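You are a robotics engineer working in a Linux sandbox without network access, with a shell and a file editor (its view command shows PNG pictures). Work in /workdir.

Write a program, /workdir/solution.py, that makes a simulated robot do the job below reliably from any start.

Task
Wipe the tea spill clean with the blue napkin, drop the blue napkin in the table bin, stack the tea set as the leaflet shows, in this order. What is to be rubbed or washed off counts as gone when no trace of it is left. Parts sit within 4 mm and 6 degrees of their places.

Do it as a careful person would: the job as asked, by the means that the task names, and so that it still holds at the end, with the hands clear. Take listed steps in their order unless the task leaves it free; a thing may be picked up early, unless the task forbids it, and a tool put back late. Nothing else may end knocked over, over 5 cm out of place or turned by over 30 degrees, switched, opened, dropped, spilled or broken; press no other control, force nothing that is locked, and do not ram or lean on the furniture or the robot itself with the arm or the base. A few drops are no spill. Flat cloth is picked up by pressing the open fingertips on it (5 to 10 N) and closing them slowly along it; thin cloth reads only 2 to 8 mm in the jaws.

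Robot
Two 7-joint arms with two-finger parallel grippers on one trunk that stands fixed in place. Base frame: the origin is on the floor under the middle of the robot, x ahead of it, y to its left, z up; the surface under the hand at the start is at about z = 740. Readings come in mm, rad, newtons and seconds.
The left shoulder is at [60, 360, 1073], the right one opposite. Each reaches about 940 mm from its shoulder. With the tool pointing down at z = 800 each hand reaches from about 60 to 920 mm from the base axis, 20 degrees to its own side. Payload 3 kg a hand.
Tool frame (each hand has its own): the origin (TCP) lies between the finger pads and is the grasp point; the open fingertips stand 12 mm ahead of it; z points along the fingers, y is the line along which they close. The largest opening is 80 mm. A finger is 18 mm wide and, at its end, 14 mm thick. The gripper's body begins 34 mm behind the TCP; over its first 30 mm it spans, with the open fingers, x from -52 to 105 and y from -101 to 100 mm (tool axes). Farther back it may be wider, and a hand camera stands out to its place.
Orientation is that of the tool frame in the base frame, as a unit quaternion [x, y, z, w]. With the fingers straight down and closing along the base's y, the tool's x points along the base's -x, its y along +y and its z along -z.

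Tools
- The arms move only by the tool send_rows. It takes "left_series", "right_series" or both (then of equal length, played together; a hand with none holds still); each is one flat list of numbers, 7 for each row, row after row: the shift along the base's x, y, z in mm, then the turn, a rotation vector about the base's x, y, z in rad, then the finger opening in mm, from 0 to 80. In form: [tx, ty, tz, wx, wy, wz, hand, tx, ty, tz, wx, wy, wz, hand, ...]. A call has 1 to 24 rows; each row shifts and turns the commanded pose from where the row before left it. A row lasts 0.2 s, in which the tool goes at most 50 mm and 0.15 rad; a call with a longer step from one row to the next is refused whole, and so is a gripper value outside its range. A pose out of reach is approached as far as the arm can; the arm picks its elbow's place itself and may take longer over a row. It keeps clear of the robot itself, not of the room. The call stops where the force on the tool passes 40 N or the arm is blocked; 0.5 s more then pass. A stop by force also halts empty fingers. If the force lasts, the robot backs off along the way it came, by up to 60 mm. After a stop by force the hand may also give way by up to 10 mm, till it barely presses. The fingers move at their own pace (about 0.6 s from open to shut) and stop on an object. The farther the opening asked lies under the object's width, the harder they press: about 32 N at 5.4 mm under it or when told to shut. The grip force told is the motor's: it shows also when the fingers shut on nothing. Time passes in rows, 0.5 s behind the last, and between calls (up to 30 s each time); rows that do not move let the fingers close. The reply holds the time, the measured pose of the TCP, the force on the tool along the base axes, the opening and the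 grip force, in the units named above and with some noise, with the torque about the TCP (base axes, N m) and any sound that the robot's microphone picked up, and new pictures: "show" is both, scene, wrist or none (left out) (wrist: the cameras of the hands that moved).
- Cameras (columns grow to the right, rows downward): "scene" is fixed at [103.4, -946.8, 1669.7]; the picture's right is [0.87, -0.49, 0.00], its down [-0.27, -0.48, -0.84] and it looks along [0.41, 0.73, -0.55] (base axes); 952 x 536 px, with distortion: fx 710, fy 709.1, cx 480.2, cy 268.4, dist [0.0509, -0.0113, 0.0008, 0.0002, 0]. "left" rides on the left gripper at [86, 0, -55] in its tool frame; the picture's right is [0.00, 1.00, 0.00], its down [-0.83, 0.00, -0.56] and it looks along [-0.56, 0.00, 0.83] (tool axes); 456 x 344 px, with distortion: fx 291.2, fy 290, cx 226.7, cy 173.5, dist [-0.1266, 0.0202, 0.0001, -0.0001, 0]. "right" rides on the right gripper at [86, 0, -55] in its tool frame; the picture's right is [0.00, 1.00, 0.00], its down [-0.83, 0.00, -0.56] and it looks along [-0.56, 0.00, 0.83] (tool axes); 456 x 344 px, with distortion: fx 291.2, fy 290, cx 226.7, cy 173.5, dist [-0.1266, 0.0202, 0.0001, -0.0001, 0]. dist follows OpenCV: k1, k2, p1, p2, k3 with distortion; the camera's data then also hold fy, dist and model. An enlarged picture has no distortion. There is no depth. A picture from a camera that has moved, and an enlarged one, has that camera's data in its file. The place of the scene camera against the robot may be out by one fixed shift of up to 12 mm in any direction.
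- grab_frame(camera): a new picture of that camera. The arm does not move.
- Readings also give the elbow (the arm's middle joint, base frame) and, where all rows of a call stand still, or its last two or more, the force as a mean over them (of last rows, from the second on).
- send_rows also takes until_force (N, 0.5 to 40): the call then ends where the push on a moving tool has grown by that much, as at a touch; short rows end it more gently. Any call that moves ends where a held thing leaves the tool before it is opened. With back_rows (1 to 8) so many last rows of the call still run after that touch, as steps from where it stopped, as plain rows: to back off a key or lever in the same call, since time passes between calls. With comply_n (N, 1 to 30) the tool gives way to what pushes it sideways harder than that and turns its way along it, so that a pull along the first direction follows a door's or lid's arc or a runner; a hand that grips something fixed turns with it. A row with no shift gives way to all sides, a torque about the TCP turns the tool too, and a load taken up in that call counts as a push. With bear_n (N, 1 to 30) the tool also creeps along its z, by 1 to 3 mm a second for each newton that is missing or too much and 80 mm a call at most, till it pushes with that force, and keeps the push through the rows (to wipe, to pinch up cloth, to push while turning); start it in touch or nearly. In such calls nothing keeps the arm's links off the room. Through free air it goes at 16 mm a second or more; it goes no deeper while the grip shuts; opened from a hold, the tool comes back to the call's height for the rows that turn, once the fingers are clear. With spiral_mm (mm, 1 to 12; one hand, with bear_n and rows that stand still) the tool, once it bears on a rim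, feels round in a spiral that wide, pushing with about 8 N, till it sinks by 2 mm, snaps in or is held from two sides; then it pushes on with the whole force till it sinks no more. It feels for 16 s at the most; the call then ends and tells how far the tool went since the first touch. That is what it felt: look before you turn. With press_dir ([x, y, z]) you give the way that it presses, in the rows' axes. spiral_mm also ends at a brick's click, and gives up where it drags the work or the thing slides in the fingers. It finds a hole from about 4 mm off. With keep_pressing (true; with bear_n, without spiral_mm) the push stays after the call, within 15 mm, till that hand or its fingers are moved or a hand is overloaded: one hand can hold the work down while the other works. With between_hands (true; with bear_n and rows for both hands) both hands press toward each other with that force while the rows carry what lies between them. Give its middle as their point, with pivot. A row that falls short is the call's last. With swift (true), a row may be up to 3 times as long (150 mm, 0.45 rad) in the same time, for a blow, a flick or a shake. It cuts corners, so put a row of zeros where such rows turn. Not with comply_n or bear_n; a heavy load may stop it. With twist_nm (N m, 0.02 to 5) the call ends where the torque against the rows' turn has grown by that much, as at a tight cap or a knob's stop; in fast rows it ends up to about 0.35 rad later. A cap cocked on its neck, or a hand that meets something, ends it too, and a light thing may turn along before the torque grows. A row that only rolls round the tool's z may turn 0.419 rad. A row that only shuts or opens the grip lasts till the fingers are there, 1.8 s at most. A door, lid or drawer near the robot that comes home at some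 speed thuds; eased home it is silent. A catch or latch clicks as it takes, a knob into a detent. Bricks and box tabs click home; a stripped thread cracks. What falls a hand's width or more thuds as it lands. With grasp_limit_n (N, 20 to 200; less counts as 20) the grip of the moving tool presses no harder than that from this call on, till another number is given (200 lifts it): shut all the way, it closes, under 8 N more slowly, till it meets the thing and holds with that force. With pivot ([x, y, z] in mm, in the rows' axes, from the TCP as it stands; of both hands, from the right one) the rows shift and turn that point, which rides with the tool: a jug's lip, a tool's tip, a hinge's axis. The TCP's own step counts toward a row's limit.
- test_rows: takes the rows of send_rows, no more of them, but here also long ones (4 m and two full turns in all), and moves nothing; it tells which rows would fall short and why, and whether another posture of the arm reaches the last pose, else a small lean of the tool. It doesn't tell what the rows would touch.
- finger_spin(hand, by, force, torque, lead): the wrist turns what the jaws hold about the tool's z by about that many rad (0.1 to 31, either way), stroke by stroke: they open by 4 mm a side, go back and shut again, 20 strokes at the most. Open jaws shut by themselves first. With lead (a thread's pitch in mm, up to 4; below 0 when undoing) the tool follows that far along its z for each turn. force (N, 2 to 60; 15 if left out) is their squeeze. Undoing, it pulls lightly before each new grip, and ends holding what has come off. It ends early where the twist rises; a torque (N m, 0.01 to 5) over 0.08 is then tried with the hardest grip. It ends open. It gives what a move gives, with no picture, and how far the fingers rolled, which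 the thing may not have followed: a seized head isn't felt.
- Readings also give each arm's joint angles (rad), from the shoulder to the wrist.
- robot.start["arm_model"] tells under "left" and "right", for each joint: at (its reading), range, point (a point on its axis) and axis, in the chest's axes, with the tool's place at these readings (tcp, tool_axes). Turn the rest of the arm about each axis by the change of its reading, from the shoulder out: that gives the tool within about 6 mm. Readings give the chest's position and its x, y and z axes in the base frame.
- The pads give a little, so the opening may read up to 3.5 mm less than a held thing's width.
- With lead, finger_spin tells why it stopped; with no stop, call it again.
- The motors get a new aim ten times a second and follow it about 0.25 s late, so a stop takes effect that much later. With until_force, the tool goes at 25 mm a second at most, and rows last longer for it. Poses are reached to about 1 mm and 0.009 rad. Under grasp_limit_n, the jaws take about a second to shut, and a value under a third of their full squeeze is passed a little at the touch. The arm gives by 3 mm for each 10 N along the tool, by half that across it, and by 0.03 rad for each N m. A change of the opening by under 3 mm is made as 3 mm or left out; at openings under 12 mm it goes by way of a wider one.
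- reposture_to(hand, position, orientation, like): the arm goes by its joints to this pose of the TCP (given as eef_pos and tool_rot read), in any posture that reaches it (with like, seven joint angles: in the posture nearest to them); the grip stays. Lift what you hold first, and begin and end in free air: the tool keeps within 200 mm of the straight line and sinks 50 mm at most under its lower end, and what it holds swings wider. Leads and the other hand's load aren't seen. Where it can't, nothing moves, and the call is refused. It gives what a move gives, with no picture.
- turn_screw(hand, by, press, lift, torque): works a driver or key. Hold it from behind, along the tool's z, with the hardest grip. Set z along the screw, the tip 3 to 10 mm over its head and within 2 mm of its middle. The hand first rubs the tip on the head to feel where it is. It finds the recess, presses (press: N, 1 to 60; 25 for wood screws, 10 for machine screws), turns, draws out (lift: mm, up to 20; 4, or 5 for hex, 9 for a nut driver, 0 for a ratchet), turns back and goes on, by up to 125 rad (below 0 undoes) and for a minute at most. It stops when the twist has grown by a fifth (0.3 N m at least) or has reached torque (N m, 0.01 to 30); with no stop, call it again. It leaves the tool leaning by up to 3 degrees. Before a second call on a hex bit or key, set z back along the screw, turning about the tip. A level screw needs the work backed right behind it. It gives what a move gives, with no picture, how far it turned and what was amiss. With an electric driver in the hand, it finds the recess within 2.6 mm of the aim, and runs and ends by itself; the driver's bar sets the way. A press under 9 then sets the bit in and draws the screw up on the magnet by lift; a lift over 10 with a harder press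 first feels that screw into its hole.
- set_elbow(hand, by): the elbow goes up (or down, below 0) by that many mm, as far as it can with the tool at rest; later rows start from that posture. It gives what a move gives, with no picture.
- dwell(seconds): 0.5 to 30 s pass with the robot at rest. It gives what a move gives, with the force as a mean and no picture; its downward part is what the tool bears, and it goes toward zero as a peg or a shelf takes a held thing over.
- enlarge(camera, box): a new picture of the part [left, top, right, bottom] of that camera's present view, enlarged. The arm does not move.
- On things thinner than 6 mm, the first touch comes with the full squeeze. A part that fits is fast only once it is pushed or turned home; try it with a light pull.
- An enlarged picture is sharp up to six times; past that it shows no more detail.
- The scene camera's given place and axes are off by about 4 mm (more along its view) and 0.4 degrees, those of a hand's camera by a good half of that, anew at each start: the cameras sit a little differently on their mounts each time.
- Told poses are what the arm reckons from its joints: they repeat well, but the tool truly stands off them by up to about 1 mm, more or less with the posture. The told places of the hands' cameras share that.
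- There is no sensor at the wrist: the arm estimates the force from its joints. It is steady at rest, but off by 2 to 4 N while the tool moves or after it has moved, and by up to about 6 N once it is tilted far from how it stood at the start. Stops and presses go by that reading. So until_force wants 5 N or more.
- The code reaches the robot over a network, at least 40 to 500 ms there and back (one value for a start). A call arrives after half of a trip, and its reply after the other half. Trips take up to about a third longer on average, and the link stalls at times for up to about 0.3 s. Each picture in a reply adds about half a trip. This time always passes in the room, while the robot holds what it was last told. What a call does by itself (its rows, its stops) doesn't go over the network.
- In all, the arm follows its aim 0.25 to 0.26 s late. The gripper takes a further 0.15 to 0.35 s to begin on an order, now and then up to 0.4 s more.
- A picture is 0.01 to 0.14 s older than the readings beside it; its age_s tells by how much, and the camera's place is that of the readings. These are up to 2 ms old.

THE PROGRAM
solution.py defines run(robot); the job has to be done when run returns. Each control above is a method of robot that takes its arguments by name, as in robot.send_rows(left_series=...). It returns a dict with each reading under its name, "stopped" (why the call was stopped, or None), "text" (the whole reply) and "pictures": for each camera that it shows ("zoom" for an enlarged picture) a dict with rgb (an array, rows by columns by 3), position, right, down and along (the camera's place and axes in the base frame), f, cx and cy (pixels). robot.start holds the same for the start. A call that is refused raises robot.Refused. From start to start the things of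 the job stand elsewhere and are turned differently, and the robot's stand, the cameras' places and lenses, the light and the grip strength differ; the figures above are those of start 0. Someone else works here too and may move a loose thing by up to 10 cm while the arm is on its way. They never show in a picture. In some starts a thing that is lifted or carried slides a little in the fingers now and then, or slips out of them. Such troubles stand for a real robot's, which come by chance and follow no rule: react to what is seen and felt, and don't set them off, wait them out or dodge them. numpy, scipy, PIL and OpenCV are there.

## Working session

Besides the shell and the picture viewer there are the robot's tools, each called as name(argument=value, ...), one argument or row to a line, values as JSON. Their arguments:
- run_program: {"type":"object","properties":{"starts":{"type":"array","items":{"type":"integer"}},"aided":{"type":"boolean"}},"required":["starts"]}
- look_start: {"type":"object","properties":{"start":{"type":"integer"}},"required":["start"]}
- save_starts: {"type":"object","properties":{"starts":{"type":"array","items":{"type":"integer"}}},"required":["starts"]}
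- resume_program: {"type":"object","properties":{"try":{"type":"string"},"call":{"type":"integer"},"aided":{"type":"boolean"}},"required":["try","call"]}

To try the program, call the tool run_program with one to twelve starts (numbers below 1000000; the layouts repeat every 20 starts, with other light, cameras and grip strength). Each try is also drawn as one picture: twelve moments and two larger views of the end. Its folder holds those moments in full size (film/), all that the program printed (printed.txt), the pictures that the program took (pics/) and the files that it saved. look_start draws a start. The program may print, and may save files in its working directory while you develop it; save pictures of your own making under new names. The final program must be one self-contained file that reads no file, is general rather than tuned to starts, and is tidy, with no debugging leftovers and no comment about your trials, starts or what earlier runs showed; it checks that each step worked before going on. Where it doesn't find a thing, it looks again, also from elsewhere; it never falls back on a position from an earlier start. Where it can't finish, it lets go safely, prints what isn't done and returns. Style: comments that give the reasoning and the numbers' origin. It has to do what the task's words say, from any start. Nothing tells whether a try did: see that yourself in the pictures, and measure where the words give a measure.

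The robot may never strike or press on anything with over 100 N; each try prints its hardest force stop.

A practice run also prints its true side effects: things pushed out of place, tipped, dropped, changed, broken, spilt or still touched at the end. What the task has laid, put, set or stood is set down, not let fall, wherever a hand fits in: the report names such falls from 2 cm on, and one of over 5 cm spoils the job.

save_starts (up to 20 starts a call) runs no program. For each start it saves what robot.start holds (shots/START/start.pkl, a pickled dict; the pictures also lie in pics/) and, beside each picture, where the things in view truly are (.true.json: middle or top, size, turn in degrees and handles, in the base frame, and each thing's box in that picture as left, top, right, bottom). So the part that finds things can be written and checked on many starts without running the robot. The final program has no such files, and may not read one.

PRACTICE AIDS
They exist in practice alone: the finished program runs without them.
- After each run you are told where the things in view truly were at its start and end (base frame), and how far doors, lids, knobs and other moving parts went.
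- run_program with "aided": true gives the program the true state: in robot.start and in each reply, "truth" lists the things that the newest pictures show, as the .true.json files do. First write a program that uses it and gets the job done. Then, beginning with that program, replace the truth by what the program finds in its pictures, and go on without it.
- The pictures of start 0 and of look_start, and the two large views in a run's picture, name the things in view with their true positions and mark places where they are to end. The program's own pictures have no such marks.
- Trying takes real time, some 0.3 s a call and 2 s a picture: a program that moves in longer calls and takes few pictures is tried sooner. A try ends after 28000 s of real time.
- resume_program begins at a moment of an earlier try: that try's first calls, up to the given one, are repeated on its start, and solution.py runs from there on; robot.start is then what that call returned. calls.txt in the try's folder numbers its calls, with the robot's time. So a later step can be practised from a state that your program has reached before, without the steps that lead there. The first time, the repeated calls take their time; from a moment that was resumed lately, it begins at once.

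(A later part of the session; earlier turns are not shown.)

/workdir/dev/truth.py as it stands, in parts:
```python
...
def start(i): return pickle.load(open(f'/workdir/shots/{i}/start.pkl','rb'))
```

run_program(
  starts=[2],
  aided=true,
)

```text
start 2: the program ran to its end; ended at 1 s after 7 calls; force stops 0; side effects: none; picture: runs/003_start2/film.png
truly, at the start (base frame, mm): blue napkin middle [621.0, 52.0, 759.0], its own corners [[553.0, 87.0, 750.0], [583.0, -14.0, 752.0], [688.0, 18.0, 751.0], [658.0, 118.0, 751.0]], 100% lying open; table bin top [907.0, 181.0, 744.0], turned -7.0 degrees; square trivet middle [776.0, -53.0, 743.0], turned 179.0 degrees; tea cup middle [606.0, -80.0, 773.0], turned -53.0 degrees; teapot middle [789.0, -254.0, 777.0], turned -99.0 degrees; tea strainer middle [612.0, -343.0, 771.0], turned -14.0 degrees; teapot lid middle [669.0, -245.0, 756.0], turned -5.0 degrees
truly, at the end (base frame, mm): blue napkin middle [621.0, 52.0, 759.0], its own corners [[553.0, 87.0, 750.0], [583.0, -14.0, 752.0], [688.0, 18.0, 751.0], [658.0, 118.0, 751.0]], 100% lying open; table bin top [907.0, 181.0, 744.0], turned -7.0 degrees; square trivet middle [776.0, -53.0, 743.0], turned 179.0 degrees; tea cup middle [606.0, -80.0, 773.0], turned -53.0 degrees; teapot middle [789.0, -254.0, 777.0], turned -99.0 degrees; tea strainer middle [612.0, -343.0, 771.0], turned -14.0 degrees; teapot lid middle [669.0, -245.0, 756.0], turned -5.0 degrees
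, 752.0], [688.0, 18.0, 751.0], [658.0, 118.0, 751.0]], 'lies_open': 1.0}, {'name': 'table bin', 'top': [907.0, 181.0, 744.0], 'size': [114.0, 114.0], 'yaw': -7.0}, {'name': 'square trivet', 'centre': [776.0, -53.0, 743.0], 'size': [158.0, 158.0, 7.0], 'yaw': 179.0, 'tilt': 0, 'foot_top_z': [740.0, 747.0]}, {'name': 'tea cup', 'centre': [606.0, -80.0, 773.0], 'size': [116.0, 80.0, 66.0], 'yaw': -53.0, 'tilt': 0, 'foot_top_z': [740.0, 806.0]}, {'name': 'teapot', 'centre': [789.0, -254.0, 777.0], 'size': [166.0, 94.0, 74.0], 'yaw': -99.0, 'tilt': 0, 'foot_top_z': [740.0, 814.0]}, {'name': 'tea strainer', 'centre': [612.0, -343.0, 771.0], 'size': [62.0, 62.0, 62.0], 'yaw': -14.0, 'tilt': 0, 'foot_top_z': [740.0, 802.0]}, {'name': 'teapot lid', 'centre': [669.0, -245.0, 756.0], 'size': [64.0, 64.0, 33.0], 'yaw': -5.0, 'tilt': 0, 'foot_top_z': [740.0, 773.0]}]
[{'name': 'blue napkin', 'centre': [621.0, 52.0, 759.0], 'corners': [[658.0, 118.0, 751.0], [553.0, 87.0, 750.0], [583.0, -14.0, 752.0], [688.0, 18.0, 751.0]], 'top_z': 765.0, 'own_corners': [[553.0, 87.0, 750.0], [583.0, -14.0, 752.0], [688.0, 18.0, 751.0], [658.0, 118.0, 751.0]], 'lies_open': 1.0}, {'name': 'table bin', 'top': [907.0, 181.0, 744.0], 'size': [114.0, 114.0], 'yaw': -7.0}, {'name': 'square trivet', 'centre': [776.0, -53.0, 743.0], 'size': [158.0, 158.0, 7.0], 'yaw': 179.0, 'tilt': 0, 'foot_top_z': [740.0, 747.0]}, {'name': 'tea cup', 'centre': [606.0, -80.0, 773.0], 'size': [116.0, 80.0, 66.0], 'yaw': -53.0, 'tilt': 0, 'foot_top_z': [740.0, 806.0]}, {'name': 'teapot', 'centre': [789.0, -254.0, 777.0], 'size': [166.0, 94.0, 74.0], 'yaw': -99.0, 'tilt': 0, 'foot_top_z': [740.0, 814.0]}, {'name': 'tea strainer', 'centre': [612.0, -343.0, 771.0], 'size': [62.0, 62.0, 62.0], 'yaw': -14.0, 'tilt': 0, 'foot_top_z':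 [740.0, 802.0]}, {'name': 'teapot lid', 'centre': [669.0, -245.0, 756.0], 'size': [64.0, 64.0, 33.0], 'yaw': -5.0, 'tilt': 0, 'foot_top_z': [740.0, 773.0]}]
{'position': array([ 449.1,  218.7, 1125.9]), 'right': array([-4.0e-04,  1.0e+00,  1.4e-03]), 'down': array([ 8.271e-01, -4.000e-04,  5.620e-01]), 'along': array([ 0.562 ,  0.0014, -0.8271]), 'f': 253.6, 'cx': 226.3, 'cy': 175.1, 'age_s': 0.084, 'rgb': (347, 456, 3)}
{'position': array([ 369.3, -252.6, 1117.7]), 'right': array([-6.0e-04,  1.0e+00,  1.6e-03]), 'down': array([ 8.272e-01, -3.000e-04,  5.620e-01]), 'along': array([ 0.562 ,  0.0017, -0.8272]), 'f': 1286.2, 'cx': 212.6, 'cy': -207.1, 'age_s': 0.08, 'rgb': (347, 456, 3)}
```

```bash
cd /workdir; ls -R runs/003_start2; head -c 2500 runs/003_start2/printed.txt; cat runs/003_start2/calls.txt
```

```text
runs/003_start2:
calls.txt
film
film.png
pics
printed.txt
solution.py

runs/003_start2/film:
00_0s.png
01_0s.png
02_0s.png
03_0s.png
04_0s.png
05_0s.png
06_1s.png
07_1s.png
08_1s.png
09_1s.png
10_1s.png
11_1s.png

runs/003_start2/pics:
000_left.json
000_left.png
000_right.json
000_right.png
000_scene.json
000_scene.png
001_zoom.json
001_zoom.png
002_zoom.json
002_zoom.png
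003_zoom.json
003_zoom.png
004_zoom.json
004_zoom.png
005_zoom.json
005_zoom.png
006_zoom.json
006_zoom.png
007_zoom.json
007_zoom.png
/workdir/runs/003_start2 ['.link', 'solution.py', 'printed.txt', 'pics'] 3.13.15 (main, Aug  5 2026, 12:25:43) [GCC 15.3.0]
['Refused', 'start']
{'position': array([ 425.8,   37.4, 1857.3]), 'right': array([-0.1538, -0.9881,  0.    ]), 'down': array([-0.965 ,  0.1502, -0.2149]), 'along': array([ 0.2123, -0.033 , -0.9766]), 'f': 1682.9, 'cx': 307.5, 'cy': 825.2, 'age_s': 0.093, 'rgb': (537, 952, 3)}
{'position': array([ 425.8,   37.4, 1857.3]), 'right': array([-0.1538, -0.9881,  0.    ]), 'down': array([-0.965 ,  0.1502, -0.2149]), 'along': array([ 0.2123, -0.033 , -0.9766]), 'f': 3696.1, 'cx': 494.5, 'cy': 1647.2, 'age_s': 0.093, 'rgb': (537, 952, 3)}
{'position': array([ 425.8,   37.4, 1857.3]), 'right': array([-0.1538, -0.9881,  0.    ]), 'down': array([-0.965 ,  0.1502, -0.2149]), 'along': array([ 0.2123, -0.033 , -0.9766]), 'f': 3677.6, 'cx': -278.4, 'cy': 1737.3, 'age_s': 0.071, 'rgb': (537, 952, 3)}
{'position': array([ 425.8,   37.4, 1857.3]), 'right': array([-0.1538, -0.9881,  0.    ]), 'down': array([-0.965 ,  0.1502, -0.2149]), 'along': array([ 0.2123, -0.033 , -0.9766]), 'f': 3443.2, 'cx': 414.0, 'cy': 1129.1, 'age_s': 0.094, 'rgb': (537, 952, 3)}
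{'position': array([ 425.8,   37.4, 1857.3]), 'right': array([-0.1538, -0.9881,  0.    ]), 'down': array([-0.965 ,  0.1502, -0.2149]), 'along': array([ 0.2123, -0.033 , -0.9766]), 'f': 3648.3, 'cx': -258.2, 'cy': 1262.5, 'age_s': 0.072, 'rgb': (537, 952, 3)}
6.73 times; it has an f, cx and cy of its own
[{'name': 'blue napkin', 'centre': [621.0, 52.0, 759.0], 'corners': [[658.0, 118.0, 751.0], [553.0, 87.0, 750.0], [583.0, -14.0, 752.0], [688.0, 18.0, 751.0]], 'top_z': 765.0, 'own_corners': [[553.0, 87.0, 750.0], [583.0, -14.0, 752.0], [688.0, 18.0, 751.0], [658.0, 118.0, 751.0]], 'lies_open': 1.0}, {'name': 'table bin', 'top': [907.0, 181.0, 744.0], 'size': [114.0, 114.0], 'yaw': -7.0}, {'name': 'square trivet', 'centre': [776.0, -53.0, 743.0], 'size': [158.0, 158.0, 7.0], 'yaw': 179.0, 'tilt': 0, 'foot_top_z': [740.0, 747.0]}, {'name': 'tea cup', 'centre': [606.0, -80.0, 773.0], 'size': [116.0, 80.0, 66.0], 'yaw': -53.0, 'tilt': 0, 'foot_top_z': [740.0, 806.0]}, {'name': 'teapot', 'centre': [789.0, -254.0, 777.0], 'size': [166.0, 94.0, 74.0], 'yaw': -99.0, 'tilt': 0, 'foot_top_z': [740.0, 814.0]}, {'name': 'tea strainer', 'centre': [612.0, -343.0, 771.0], 'size': [62.0, 62.0, 62.0], 'yaw': -14.0, 'tilt': 0, 'foot_top_z': [740.0, 802.0]}, {'name': 'teapot lid', 'centre': [669.0, -245.0, 756.0], 'size'1 0.1 s enlarge
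2 0.3 s enlarge
3 0.5 s enlarge
4 0.7 s enlarge
5 0.9 s enlarge
6 1.1 s enlarge
7 1.3 s enlarge
```

```bash
cd /workdir; cat > dev/tile.py <<'E'
import sys,cv2,numpy as np
def tile(files,cols,out,scale=1.0,label=True):
    ims=[]
    for f in files:
        im=cv2.imread(f) if isinstance(f,str) else f
        if scale!=1: im=cv2.resize(im,None,fx=scale,fy=scale,interpolation=cv2.INTER_CUBIC if scale>1 else cv2.INTER_AREA)
        if label and isinstance(f,str): cv2.putText(im,f.split('/')[-1][:-4],(3,14),0,0.45,(0,255,255),1)
        ims.append(im)
    h=max(i.shape[0] for i in ims); w=max(i.shape[1] for i in ims)
    ims=[np.pad(i,((0,h-i.shape[0]),(0,w-i.shape[1]),(0,0))) for i in ims]
    while len(ims)%cols: ims.append(np.zeros_like(ims[0]))
    cv2.imwrite(out,np.vstack([np.hstack(ims[k:k+cols]) for k in range(0,len(ims),cols)]))
if __name__=='__main__':
    tile(sys.argv[4:],int(sys.argv[2]),sys.argv[1],float(sys.argv[3]))
E
python3 dev/tile.py tmp/a.png 2 1 runs/003_start2/pics/00[2-5]_zoom.png
```

```text
(no output)
```

View /workdir/tmp/a.png

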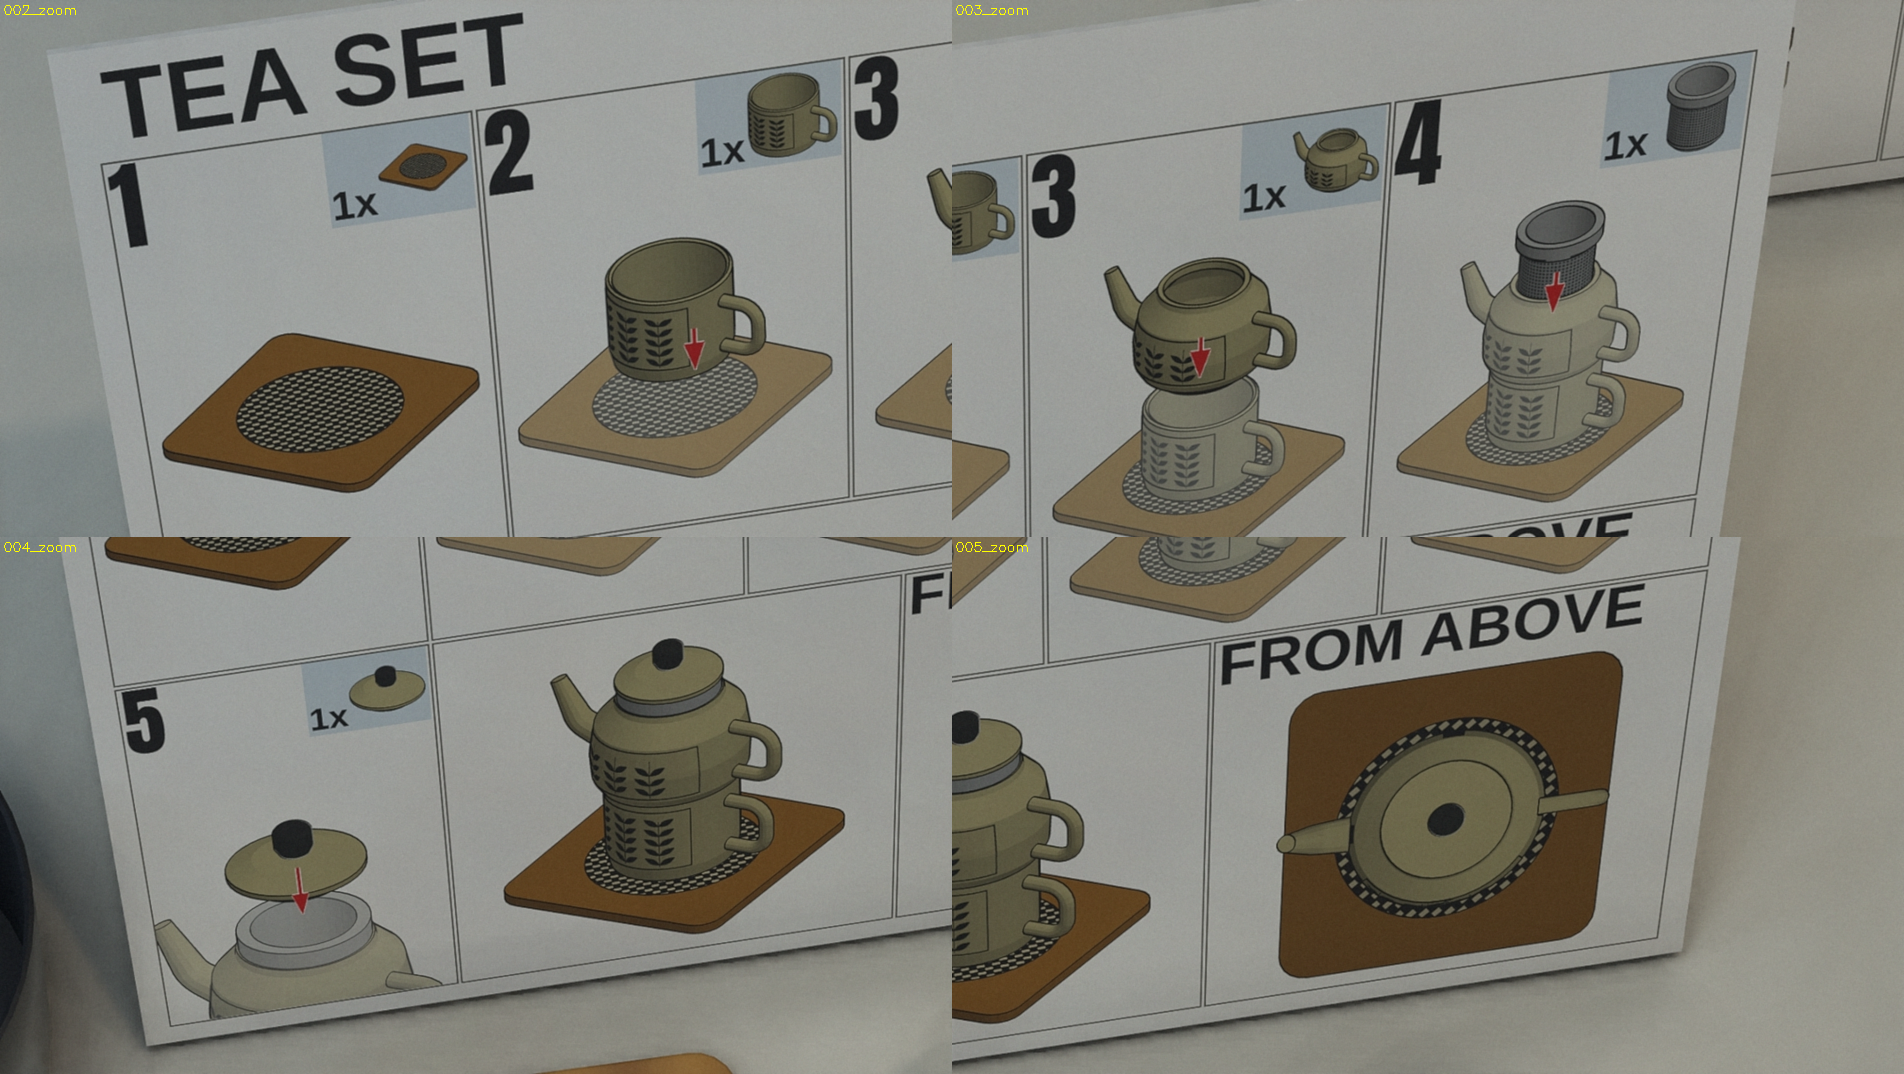

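```bash
cd /workdir; cat > dev/xlib.py <<'E'
import numpy as np, cv2, pickle, os
from scipy.spatial.transform import Rotation as Rot
DOWN=np.diag([-1.,1,-1])
def Rz(a): return Rot.from_rotvec([0,0,a]).as_matrix()
def Ry(a): return Rot.from_rotvec([0,a,0]).as_matrix()
def Rx(a): return Rot.from_rotvec([a,0,0]).as_matrix()
def tool(yaw=0,lean=0,roll=0):
    return Rz(np.radians(yaw))@Ry(-np.radians(lean))@Rx(np.radians(roll))@DOWN
CAMP=np.array([86.,0,-55]); CAMA=np.array([-0.562,0,0.827])
def project(p,X):
    X=np.atleast_2d(X)-p['position']
    x=X@p['right']/(X@p['along']); y=X@p['down']/(X@p['along'])
    if 'dist' in p:
        k1,k2,p1,p2,k3=p['dist']; r=x*x+y*y; s=1+k1*r+k2*r*r+k3*r**3
        x,y=x*s+2*p1*x*y+p2*(r+2*x*x),y*s+p1*(r+2*y*y)+2*p2*x*y
    return np.c_[p['f']*x+p['cx'],p.get('fy',p['f'])*y+p['cy']]
class X:
    def __init__(s,robot):
        s.r=robot; s.last=robot.start; s.grip={h:(80 if robot.start[h+'_gripper_width']>75 else (0 if robot.start[h+'_grasp_force']>5 else robot.start[h+'_gripper_width'])) for h in('left','right')}; s.shots=[]
        s.T={t['name']:t for t in robot.start.get('truth',[]) or []}
    def pose(s,h): return np.array(s.last[h+'_eef_pos']),Rot.from_quat(s.last[h+'_tool_rot']).as_matrix()
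    def rows(s,h,rows,**k):
        s.last=s.r.send_rows(**{h+'_series':[float(v) for r in rows for v in r]},**k); s.grip[h]=rows[-1][6]
        return s.last
    def say(s,h,t=''):
        l=s.last; print(t,'t',l['time'],l[h+'_eef_pos'],'F',l[h+'_contact_force'],'T',l[h+'_ft_torque'],'w',l[h+'_gripper_width'],'g',l[h+'_grasp_force'],l['stopped'] or '',[x for x in l['text'].split('\n') if not x.startswith(('left_','right_','chest','time'))])
    def go(s,h,p,R=None,grip=None,step=40,turn=.13,**k):
        p0,R0=s.pose(h); d=np.array(p,float)-p0; w=np.zeros(3) if R is None else Rot.from_matrix(R@R0.T).as_rotvec()
        n=int(max(1,np.ceil(np.linalg.norm(d)/step),np.ceil(np.linalg.norm(w)/turn)))
        g=s.grip[h] if grip is None else grip
        rows=[[*(d/n),*(w/n),g]]*n
        for i in range(0,n,24):
            s.rows(h,rows[i:i+24],**k)
            if s.last['stopped']: break
        return s.last
    def by(s,h,d,**k): return s.go(h,s.pose(h)[0]+d,**k)
    def hand(s,h,g,n=3,**k): return s.rows(h,[[0]*6+[g]]*n,**k)
    def keep(s,r,key,cam,tag):
        for t in r.get('truth',[]) or []: s.T[t['name']]=t
        p=dict(r['pictures'][key]); p['cam']=cam; p['tag']=tag; p['truth']=dict(s.T); p['state']={k:v for k,v in s.last.items() if k not in('pictures','truth','text','arm_model')}
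        s.shots.append(p); pickle.dump(p,open('shot%03d.pkl'%(len(s.shots)-1),'wb')); return p
    def grab(s,c,tag=''): return s.keep(s.r.grab_frame(camera=c),c,c,tag)
    def cam(s,c):
        p=dict(s.r.start['pictures'][c]) if c in s.r.start['pictures'] else None
        if c=='scene':
            if p is None:
                p=s.grab('scene'); s.r.start['pictures']['scene']=p
            return p
        t,R=s.pose(c)
        return dict(position=t+R@CAMP,right=R@[0,1,0],down=R@[-.827,0,-.562],along=R@CAMA,f=291.2,cx=226.7,cy=173.5,dist=[-0.1266, 0.0202,0,0,0])
    def zoom(s,c,X,rad,tag=''):
        p=s.cam(c); u=project(p,X)[0]; r=rad*p['f']/((np.array(X)-p['position'])@p['along'])
        W,H=(952,536) if c=='scene' else (456,344)
        box=[max(0,u[0]-r),max(0,u[1]-r),min(W,u[0]+r),min(H,u[1]+r)]
        return s.keep(s.r.enlarge(camera=c,box=[int(round(b)) for b in box]),'zoom',c,tag)
    def aim(s,h,X,dist,yaw,lean,up=12):
        R=tool(yaw,lean); a=np.radians(34.2-up); ray=R@np.array([-np.sin(a),0,np.cos(a)])
        p=np.array(X)-dist*ray-R@CAMP
        s.go(h,p,R); s.hand(h,s.grip[h],1); return p
E
cat > solution.py <<'E'
import sys; sys.path.insert(0,'/workdir/dev')
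from xlib import *
def run(robot):
    x=X(robot)
    T=x.T
    for n in ('tea cup','teapot','tea strainer','teapot lid','blue napkin','square trivet'):
        c=np.array(T[n]['centre']); rad={'tea cup':62,'teapot':75,'tea strainer':48,'teapot lid':40,'blue napkin':70,'square trivet':95}[n]
        h='left' if c[1]>0 else 'right'
        for lean,dist in ((-22,230),(10,230),(50,330)):
            if n=='square trivet' and lean>20: continue
            if lean<0 and c[0]>700: lean=-10
            p=x.aim(h,c,dist,0,lean); x.say(h,n+str(p.round(1)))
            x.zoom(h,c,rad,n)
        x.by(h,[0,0,60])
    print(x.last['text'])
E
```

```text
(no output)
```

run_program(
  starts=[6],
  aided=true,
)

```text
start 6: the program ran to its end; ended at 91 s after 57 calls; force stops 1, the hardest at 50 N; side effects: none; picture: runs/004_start6/film.png
truly, at the start (base frame, mm): blue napkin middle [645.0, 265.0, 759.0], its own corners [[590.0, 317.0, 750.0], [590.0, 212.0, 752.0], [700.0, 212.0, 751.0], [700.0, 318.0, 751.0]], 100% lying open; tea spill middle [630.0, 125.0, 740.0], turned 0.0 degrees; table bin top [883.0, 277.0, 744.0], turned 6.0 degrees; square trivet middle [782.0, 47.0, 743.0], turned -96.0 degrees; tea cup middle [597.0, 73.0, 773.0], turned -42.0 degrees; teapot middle [737.0, -183.0, 777.0], turned -93.0 degrees; tea strainer middle [598.0, -249.0, 771.0], turned -46.0 degrees; teapot lid middle [605.0, -104.0, 756.0], turned -30.0 degrees
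truly, at the end (base frame, mm): blue napkin middle [645.0, 265.0, 759.0], its own corners [[590.0, 317.0, 750.0], [590.0, 212.0, 752.0], [700.0, 212.0, 751.0], [700.0, 318.0, 751.0]], 100% lying open; tea spill middle [630.0, 125.0, 740.0], turned 0.0 degrees; table bin top [883.0, 277.0, 744.0], turned 6.0 degrees; square trivet middle [782.0, 47.0, 743.0], turned -96.0 degrees; tea cup middle [597.0, 73.0, 773.0], turned -42.0 degrees; teapot middle [737.0, -183.0, 777.0], turned -93.0 degrees; tea strainer middle [598.0, -249.0, 771.0], turned -46.0 degrees; teapot lid middle [605.0, -104.0, 756.0], turned -30.0 degrees; leaflet middle [996.0, -73.0, 873.0], turned -89.0 degrees; table bin middle [883.0, 277.0, 790.0], turned 6.0 degrees
.2] F [3.5, 1.1, -0.7] T [-0.16, 0.35, 0.07] w 80.2 g 0.1  ["right joints allow a turn about the tool's z of: [2.094, -3.84]"]
teapot lid[ 576.7 -104.   911.4] t 57.2 [577.0, -103.9, 910.7] F [1.7, 2.5, 1.2] T [-0.32, 0.19, -0.16] w 80.2 g 0.1  ["right joints allow a turn about the tool's z of: [2.269, -4.014]"]
teapot lid[ 388.2 -104.   887.4] t 62.0 [434.6, -104.4, 891.9] F [-1.5, 0.7, 1.1] T [-0.13, 0.0, -0.07] w 80.2 g 0.1  ["right joints allow a turn about the tool's z of: [1.047, -5.934]", 'stops so far: 1, the hardest at 50 N']
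blue napkin[703.3 265.  905.8] t 69.7 [702.9, 264.5, 905.5] F [-0.1, 0.4, -0.2] T [-0.31, -0.03, 0.03] w 80.2 g 0.0  ["left joints allow a turn about the tool's z of: [3.665, -2.443]", 'stops so far: 1, the hardest at 50 N']
blue napkin[616.7 265.  914.4] t 73.3 [616.9, 265.0, 914.8] F [-0.9, -1.4, -0.6] T [0.07, -0.13, 0.19] w 80.2 g 0.1  ["left joints allow a turn about the tool's z of: [3.665, -2.618]", 'stops so far: 1, the hardest at 50 N']
blue napkin[428.2 265.  890.4] t 78.0 [428.6, 265.1, 890.4] F [-0.8, -2.1, -1.4] T [0.1, -0.3, 0.32] w 80.2 g 0.0  ["left joints allow a turn about the tool's z of: [0.698, -3.84]", 'stops so far: 1, the hardest at 50 N']
square trivet[808.5  47.  898.7] t 84.9 [783.6, 61.2, 901.7] F [-1.1, 0.5, -1.4] T [-0.18, -0.16, 0.16] w 80.2 g 0.0  ["left joints allow a turn about the tool's z of: [3.84, -1.92]", 'stops so far: 1, the hardest at 50 N']
square trivet[753.7  47.  898.4] t 88.4 [753.6, 47.0, 899.0] F [0.4, -0.3, -1.0] T [-0.06, -0.17, 0.07] w 80.2 g 0.0  ["left joints allow a turn about the tool's z of: [4.363, -2.094]", 'stops so far: 1, the hardest at 50 N']
time: 90.3
left_eef_pos: [753.7, 46.9, 959.1]
left_tool_rot: [-0.001, 0.996, 0.0, 0.087]
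left_contact_force: [-2.3, 0.0, -1.8]
left_ft_torque: [-0.09, -0.4, 0.02]
left_gripper_width: 80.2
left_grasp_force: 0.1
left_joint angles: [1.159, 1.086, -1.159, 1.323, 0.983, 1.164, 0.01]
left_elbow: [247.0, 120.0, 1190.9]
right_eef_pos: [434.0, -104.3, 952.0]
right_tool_rot: [0.003, 0.941, 0.003, 0.338]
right_contact_force: [-1.3, 0.6, 1.4]
right_ft_torque: [-0.04, -0.03, -0.02]
right_gripper_width: 80.2
right_grasp_force: 0.1
right_joint angles: [2.546, 0.524, -1.698, 2.841, 0.283, -0.077, 0.67]
right_elbow: [-17.2, -209.0, 1352.0]
left joints allow a turn about the tool's z of: [3.84, -2.094]
chest position: [0.0, 0.2, 1072.9]
chest axes: [[1.0, 0.0, -0.0001], [0.0, 1.0, 0.0], [0.0001, 0.0, 1.0]]
stops so far: 1, the hardest at 50 N
```

```bash
cd /workdir; cut -c1-260 runs/004_start6/printed.txt | head -10; python3 dev/tile.py tmp/a.png 4 1 runs/004_start6/pics/*_zoom.png
```

```text
tea cup[655.3  73.  919.8] t 5.1 [655.5, 72.5, 920.5] F [-0.6, 0.7, -0.9] T [-0.19, -0.1, 0.06] w 80.2 g 0.1  ["left joints allow a turn about the tool's z of: [4.363, -1.745]"]
tea cup[568.7  73.  928.4] t 8.7 [568.2, 72.7, 927.5] F [-1.1, -0.4, -0.7] T [0.05, -0.17, 0.04] w 80.2 g 0.0  ["left joints allow a turn about the tool's z of: [4.887, -1.396]"]
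tea cup[380.2  73.  904.4] t 14.5 [380.5, 72.6, 904.5] F [-1.5, -1.1, -0.7] T [0.09, -0.24, 0.27] w 80.2 g 0.1  ["left joints allow a turn about the tool's z of: [6.283, -2.094]"]
teapot[ 763.5 -183.   932.7] t 21.8 [763.4, -183.0, 932.9] F [1.6, 1.7, 0.3] T [-0.1, 0.11, -0.19] w 80.2 g 0.0  ["right joints allow a turn about the tool's z of: [1.92, -4.189]"]
teapot[ 708.7 -183.   932.4] t 25.2 [709.1, -182.7, 932.6] F [0.8, 0.2, 1.6] T [-0.07, 0.14, -0.02] w 80.2 g 0.0  ["right joints allow a turn about the tool's z of: [2.269, -4.538]"]
teapot[ 520.2 -183.   908.4] t 31.1 [520.2, -183.2, 908.6] F [-1.7, 1.1, 0.3] T [-0.16, -0.21, 0.0] w 80.2 g 0.0  ["right joints allow a turn about the tool's z of: [4.014, 0.0]"]
tea strainer[ 656.3 -249.   917.8] t 37.0 [657.1, -249.5, 917.9] F [1.0, 1.5, 1.1] T [-0.01, 0.09, 0.19] w 80.2 g 0.1  ["right joints allow a turn about the tool's z of: [2.443, -3.665]"]
tea strainer[ 569.7 -249.   926.4] t 40.6 [569.1, -248.8, 925.7] F [1.6, 1.4, 1.4] T [-0.16, 0.18, -0.02] w 80.2 g 0.1  ["right joints allow a turn about the tool's z of: [2.618, -3.84]"]
tea strainer[ 381.2 -249.   902.4] t 45.0 [397.3, -248.7, 905.0] F [-1.3, 1.3, 1.5] T [-0.21, -0.15, -0.12] w 80.2 g 0.1  ["right joints allow a turn about the tool's z of: [3.84, -3.142]"]
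teapot lid[ 663.3 -104.   902.8] t 53.3 [662.9, -104.1, 903.2] F [3.5, 1.1, -0.7] T [-0.16, 0.35, 0.07] w 80.2 g 0.1  ["right joints allow a turn about the tool's z of: [2.094, -3.84]"]
```

View /workdir/tmp/a.png

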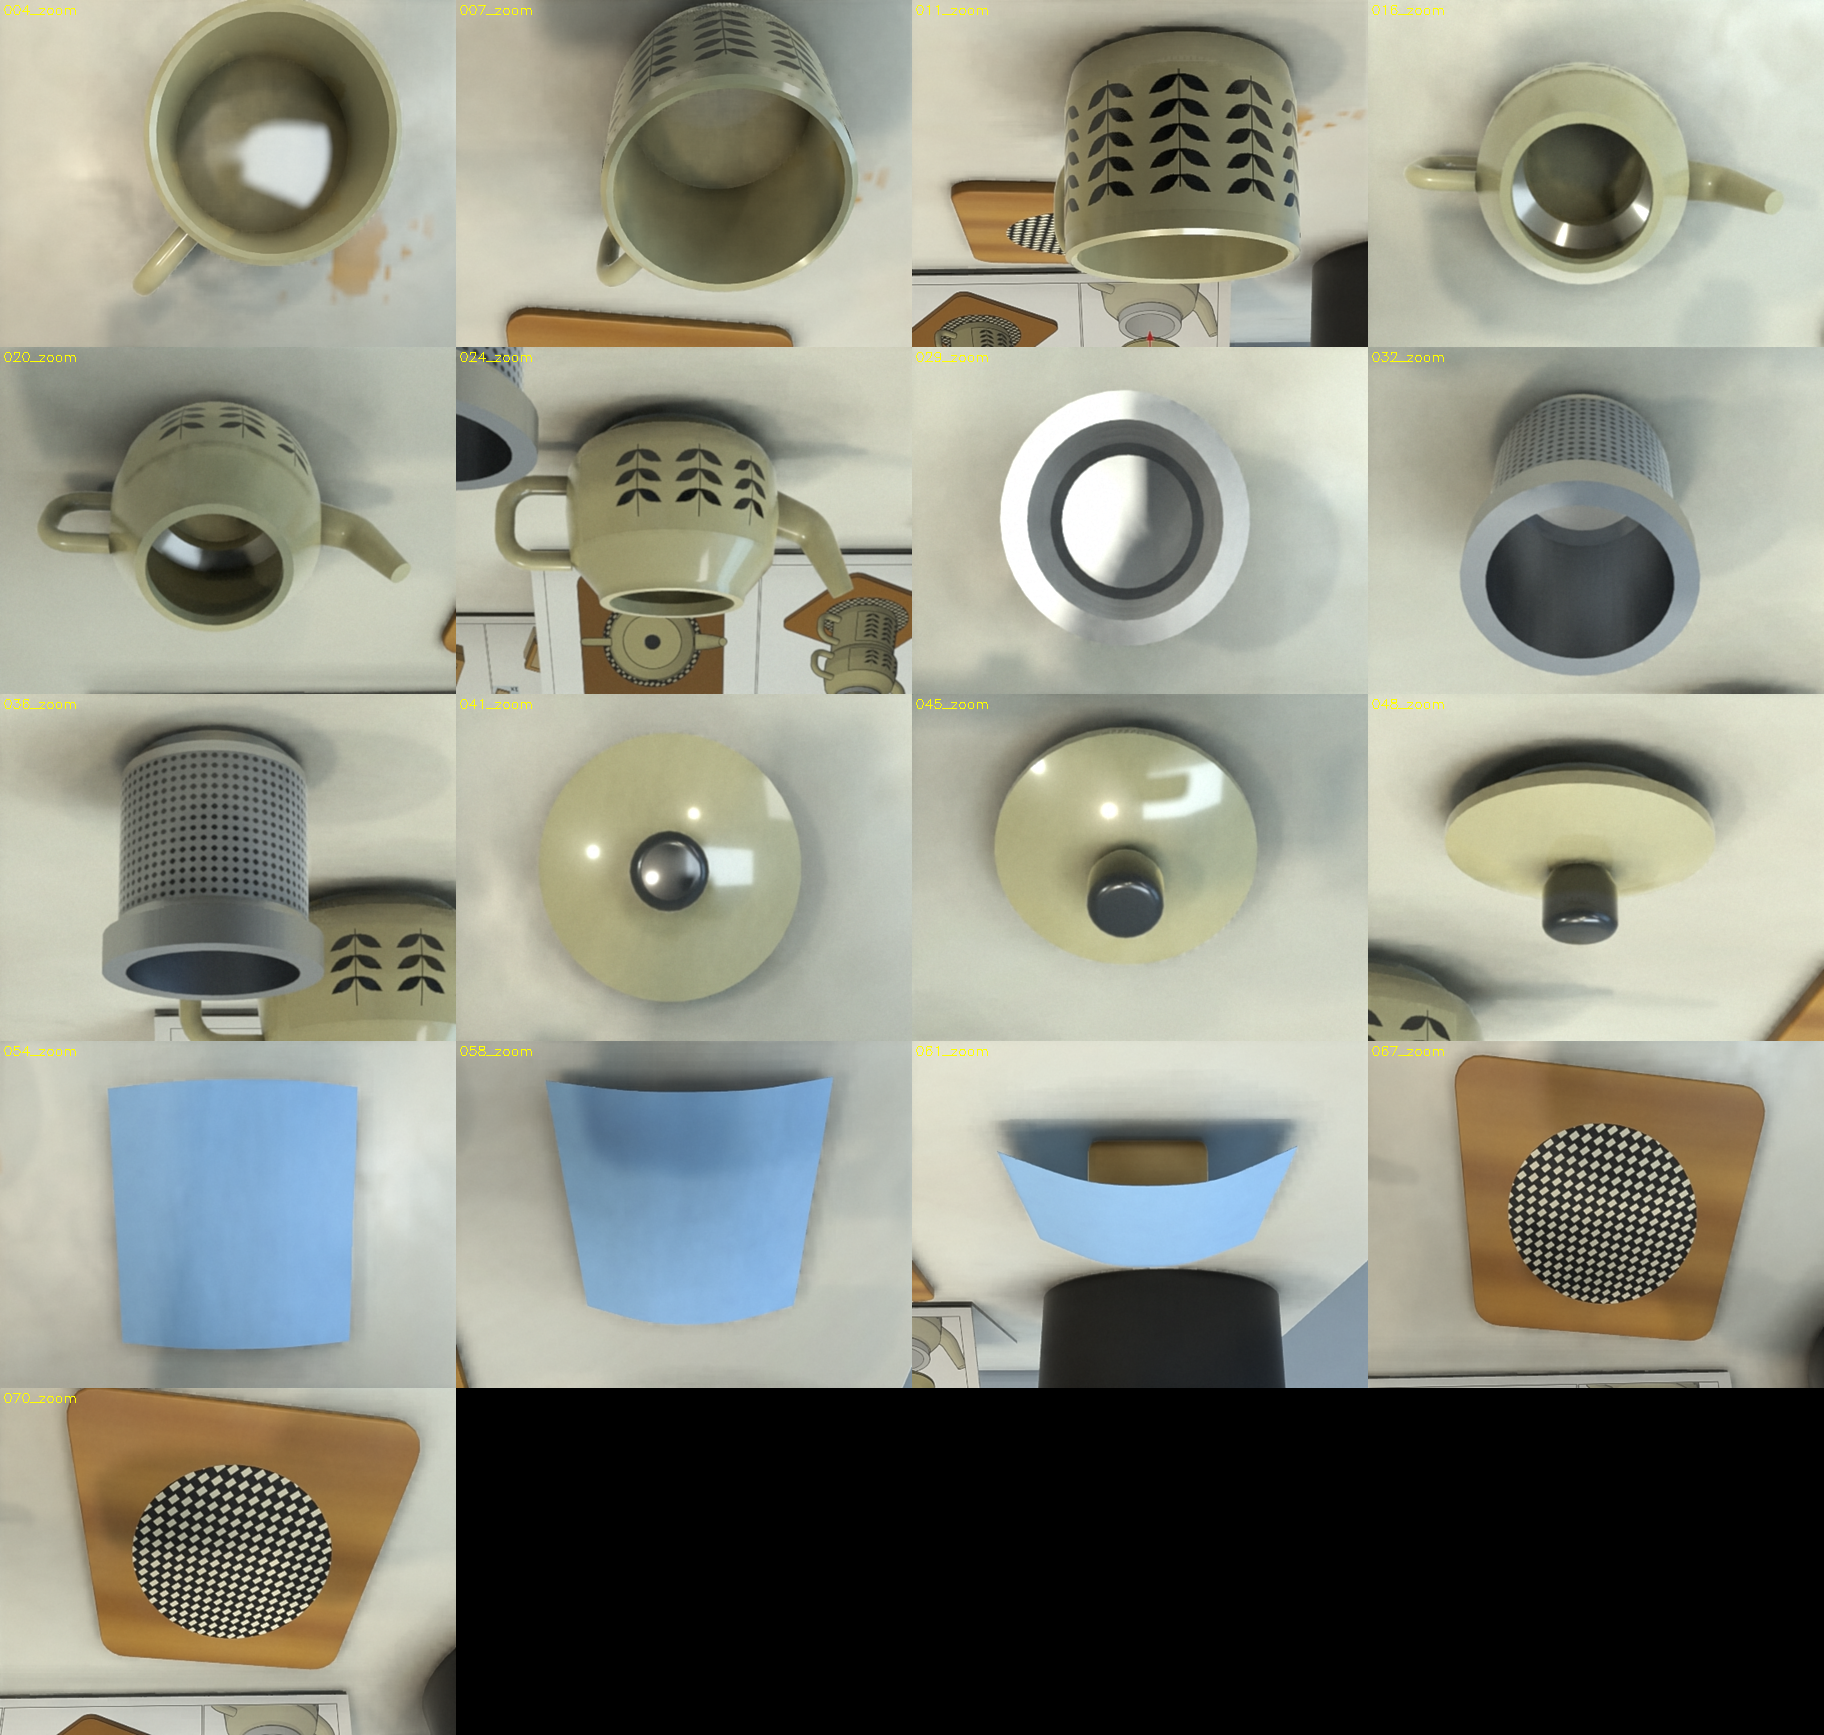

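View /workdir/runs/004_start6/film.png

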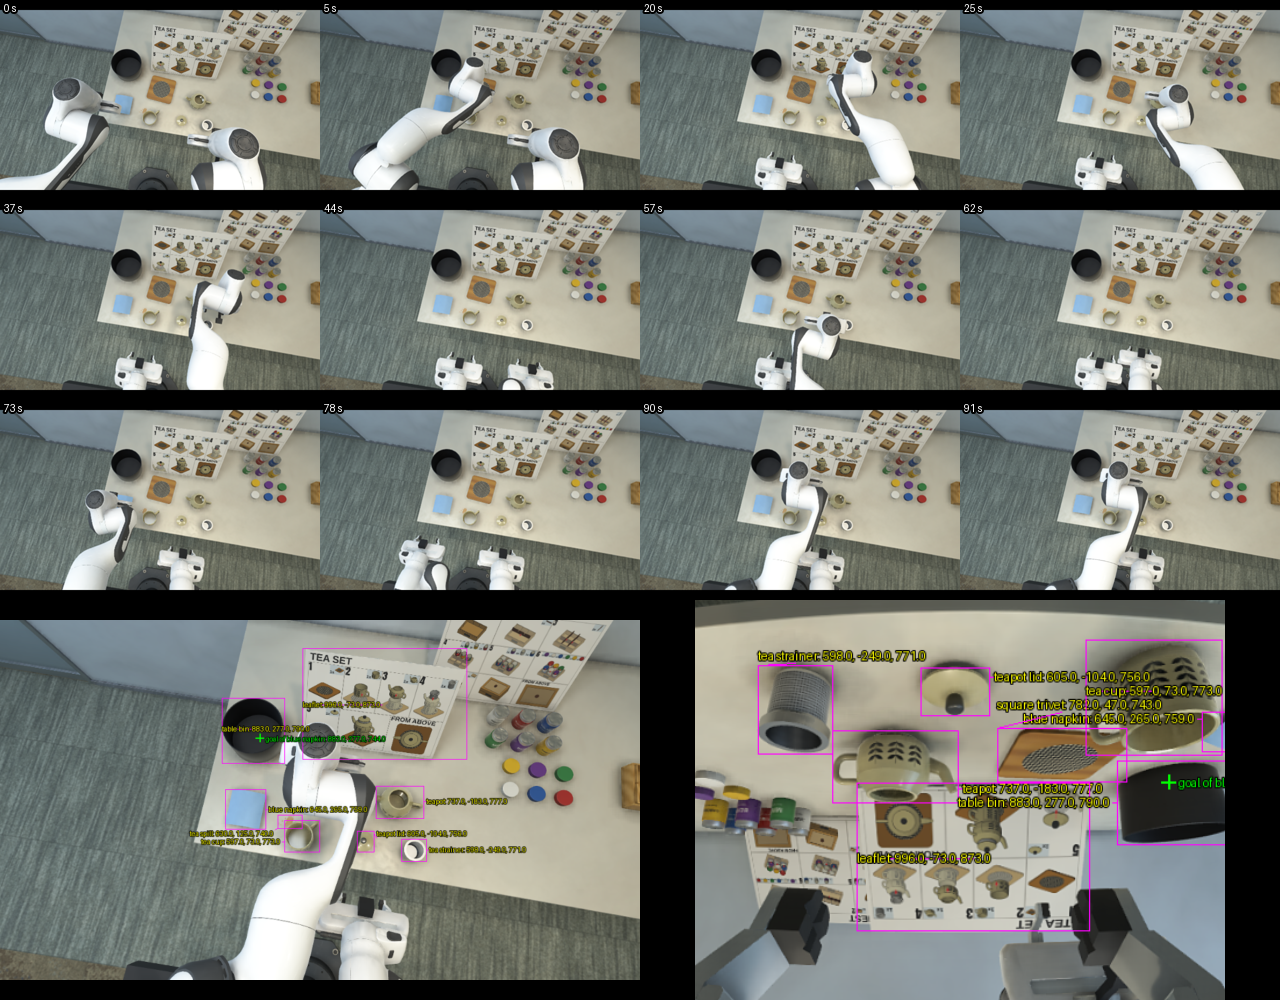

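```bash
cd /workdir; cat > dev/prof.py <<'E'
import sys; sys.path.insert(0,'/workdir/dev')
from xlib import *
from tile import tile
S=[pickle.load(open('runs/004_start6/shot%03d.pkl'%i,'rb')) for i in range(17)]
def plane(p,o,ex,ey,rx,ry,res):
    xs=np.arange(rx[0],rx[1],res); ys=np.arange(ry[0],ry[1],res)
    G=o+xs[None,:,None]*ex+ys[:,None,None]*ey
    u=project(p,G.reshape(-1,3)).reshape(len(ys),len(xs),2).astype(np.float32)
    im=cv2.remap(p['rgb'][...,::-1].copy(),u[...,0],u[...,1],cv2.INTER_CUBIC)
    ov=im.copy()
    for v in range(-100,101,10):
        i=int(round((v-rx[0])/res)); j=int(round((v-ry[0])/res))
        cv2.line(ov,(i,0),(i,9999),(0,0,255),1); cv2.line(ov,(0,j),(9999,j),(0,0,255),1)
    im=cv2.addWeighted(im,.7,ov,.3,0)
    for v in range(-100,101,10):
        i=int(round((v-rx[0])/res)); j=int(round((v-ry[0])/res))
        cv2.putText(im,str(v),(i,12),0,.4,(255,0,0),1); cv2.putText(im,str(-v),(0,j),0,.4,(255,0,0),1)
    return im
if __name__=='__main__':
    ims=[]
    for k,c,yaw,rx,h,res in ((5,(737,-185),87,92,84,.13),(8,(598,-249),90,38,72,.11),(11,(605,-104),90,38,40,.11)):
        a=np.radians(yaw)
        ims.append(plane(S[k],np.array([*c,740.]),np.array([np.cos(a),np.sin(a),0]),np.array([0,0,-1.]),(-rx,rx),(-h,8),res))
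    tile(ims[1:],2,'tmp/b.png'); tile([ims[0],'tmp/b.png'],1,'tmp/a.png')
    print(S[-1]['truth'].get('leaflet'), [ (s['f'],s['cx'],s['cy']) for s in S[:3]])
E
python3 dev/prof.py
```

```text
{'name': 'leaflet', 'centre': [996.0, -73.0, 873.0], 'size': [420.0, 193.0, 265.0], 'yaw': -89.0, 'tilt': 0, 'foot_top_z': [740.0, 1005.0]} [(604.6, 227.3, 309.9), (601.2, 226.1, 303.8), (873.0, 230.1, 363.3)]
```

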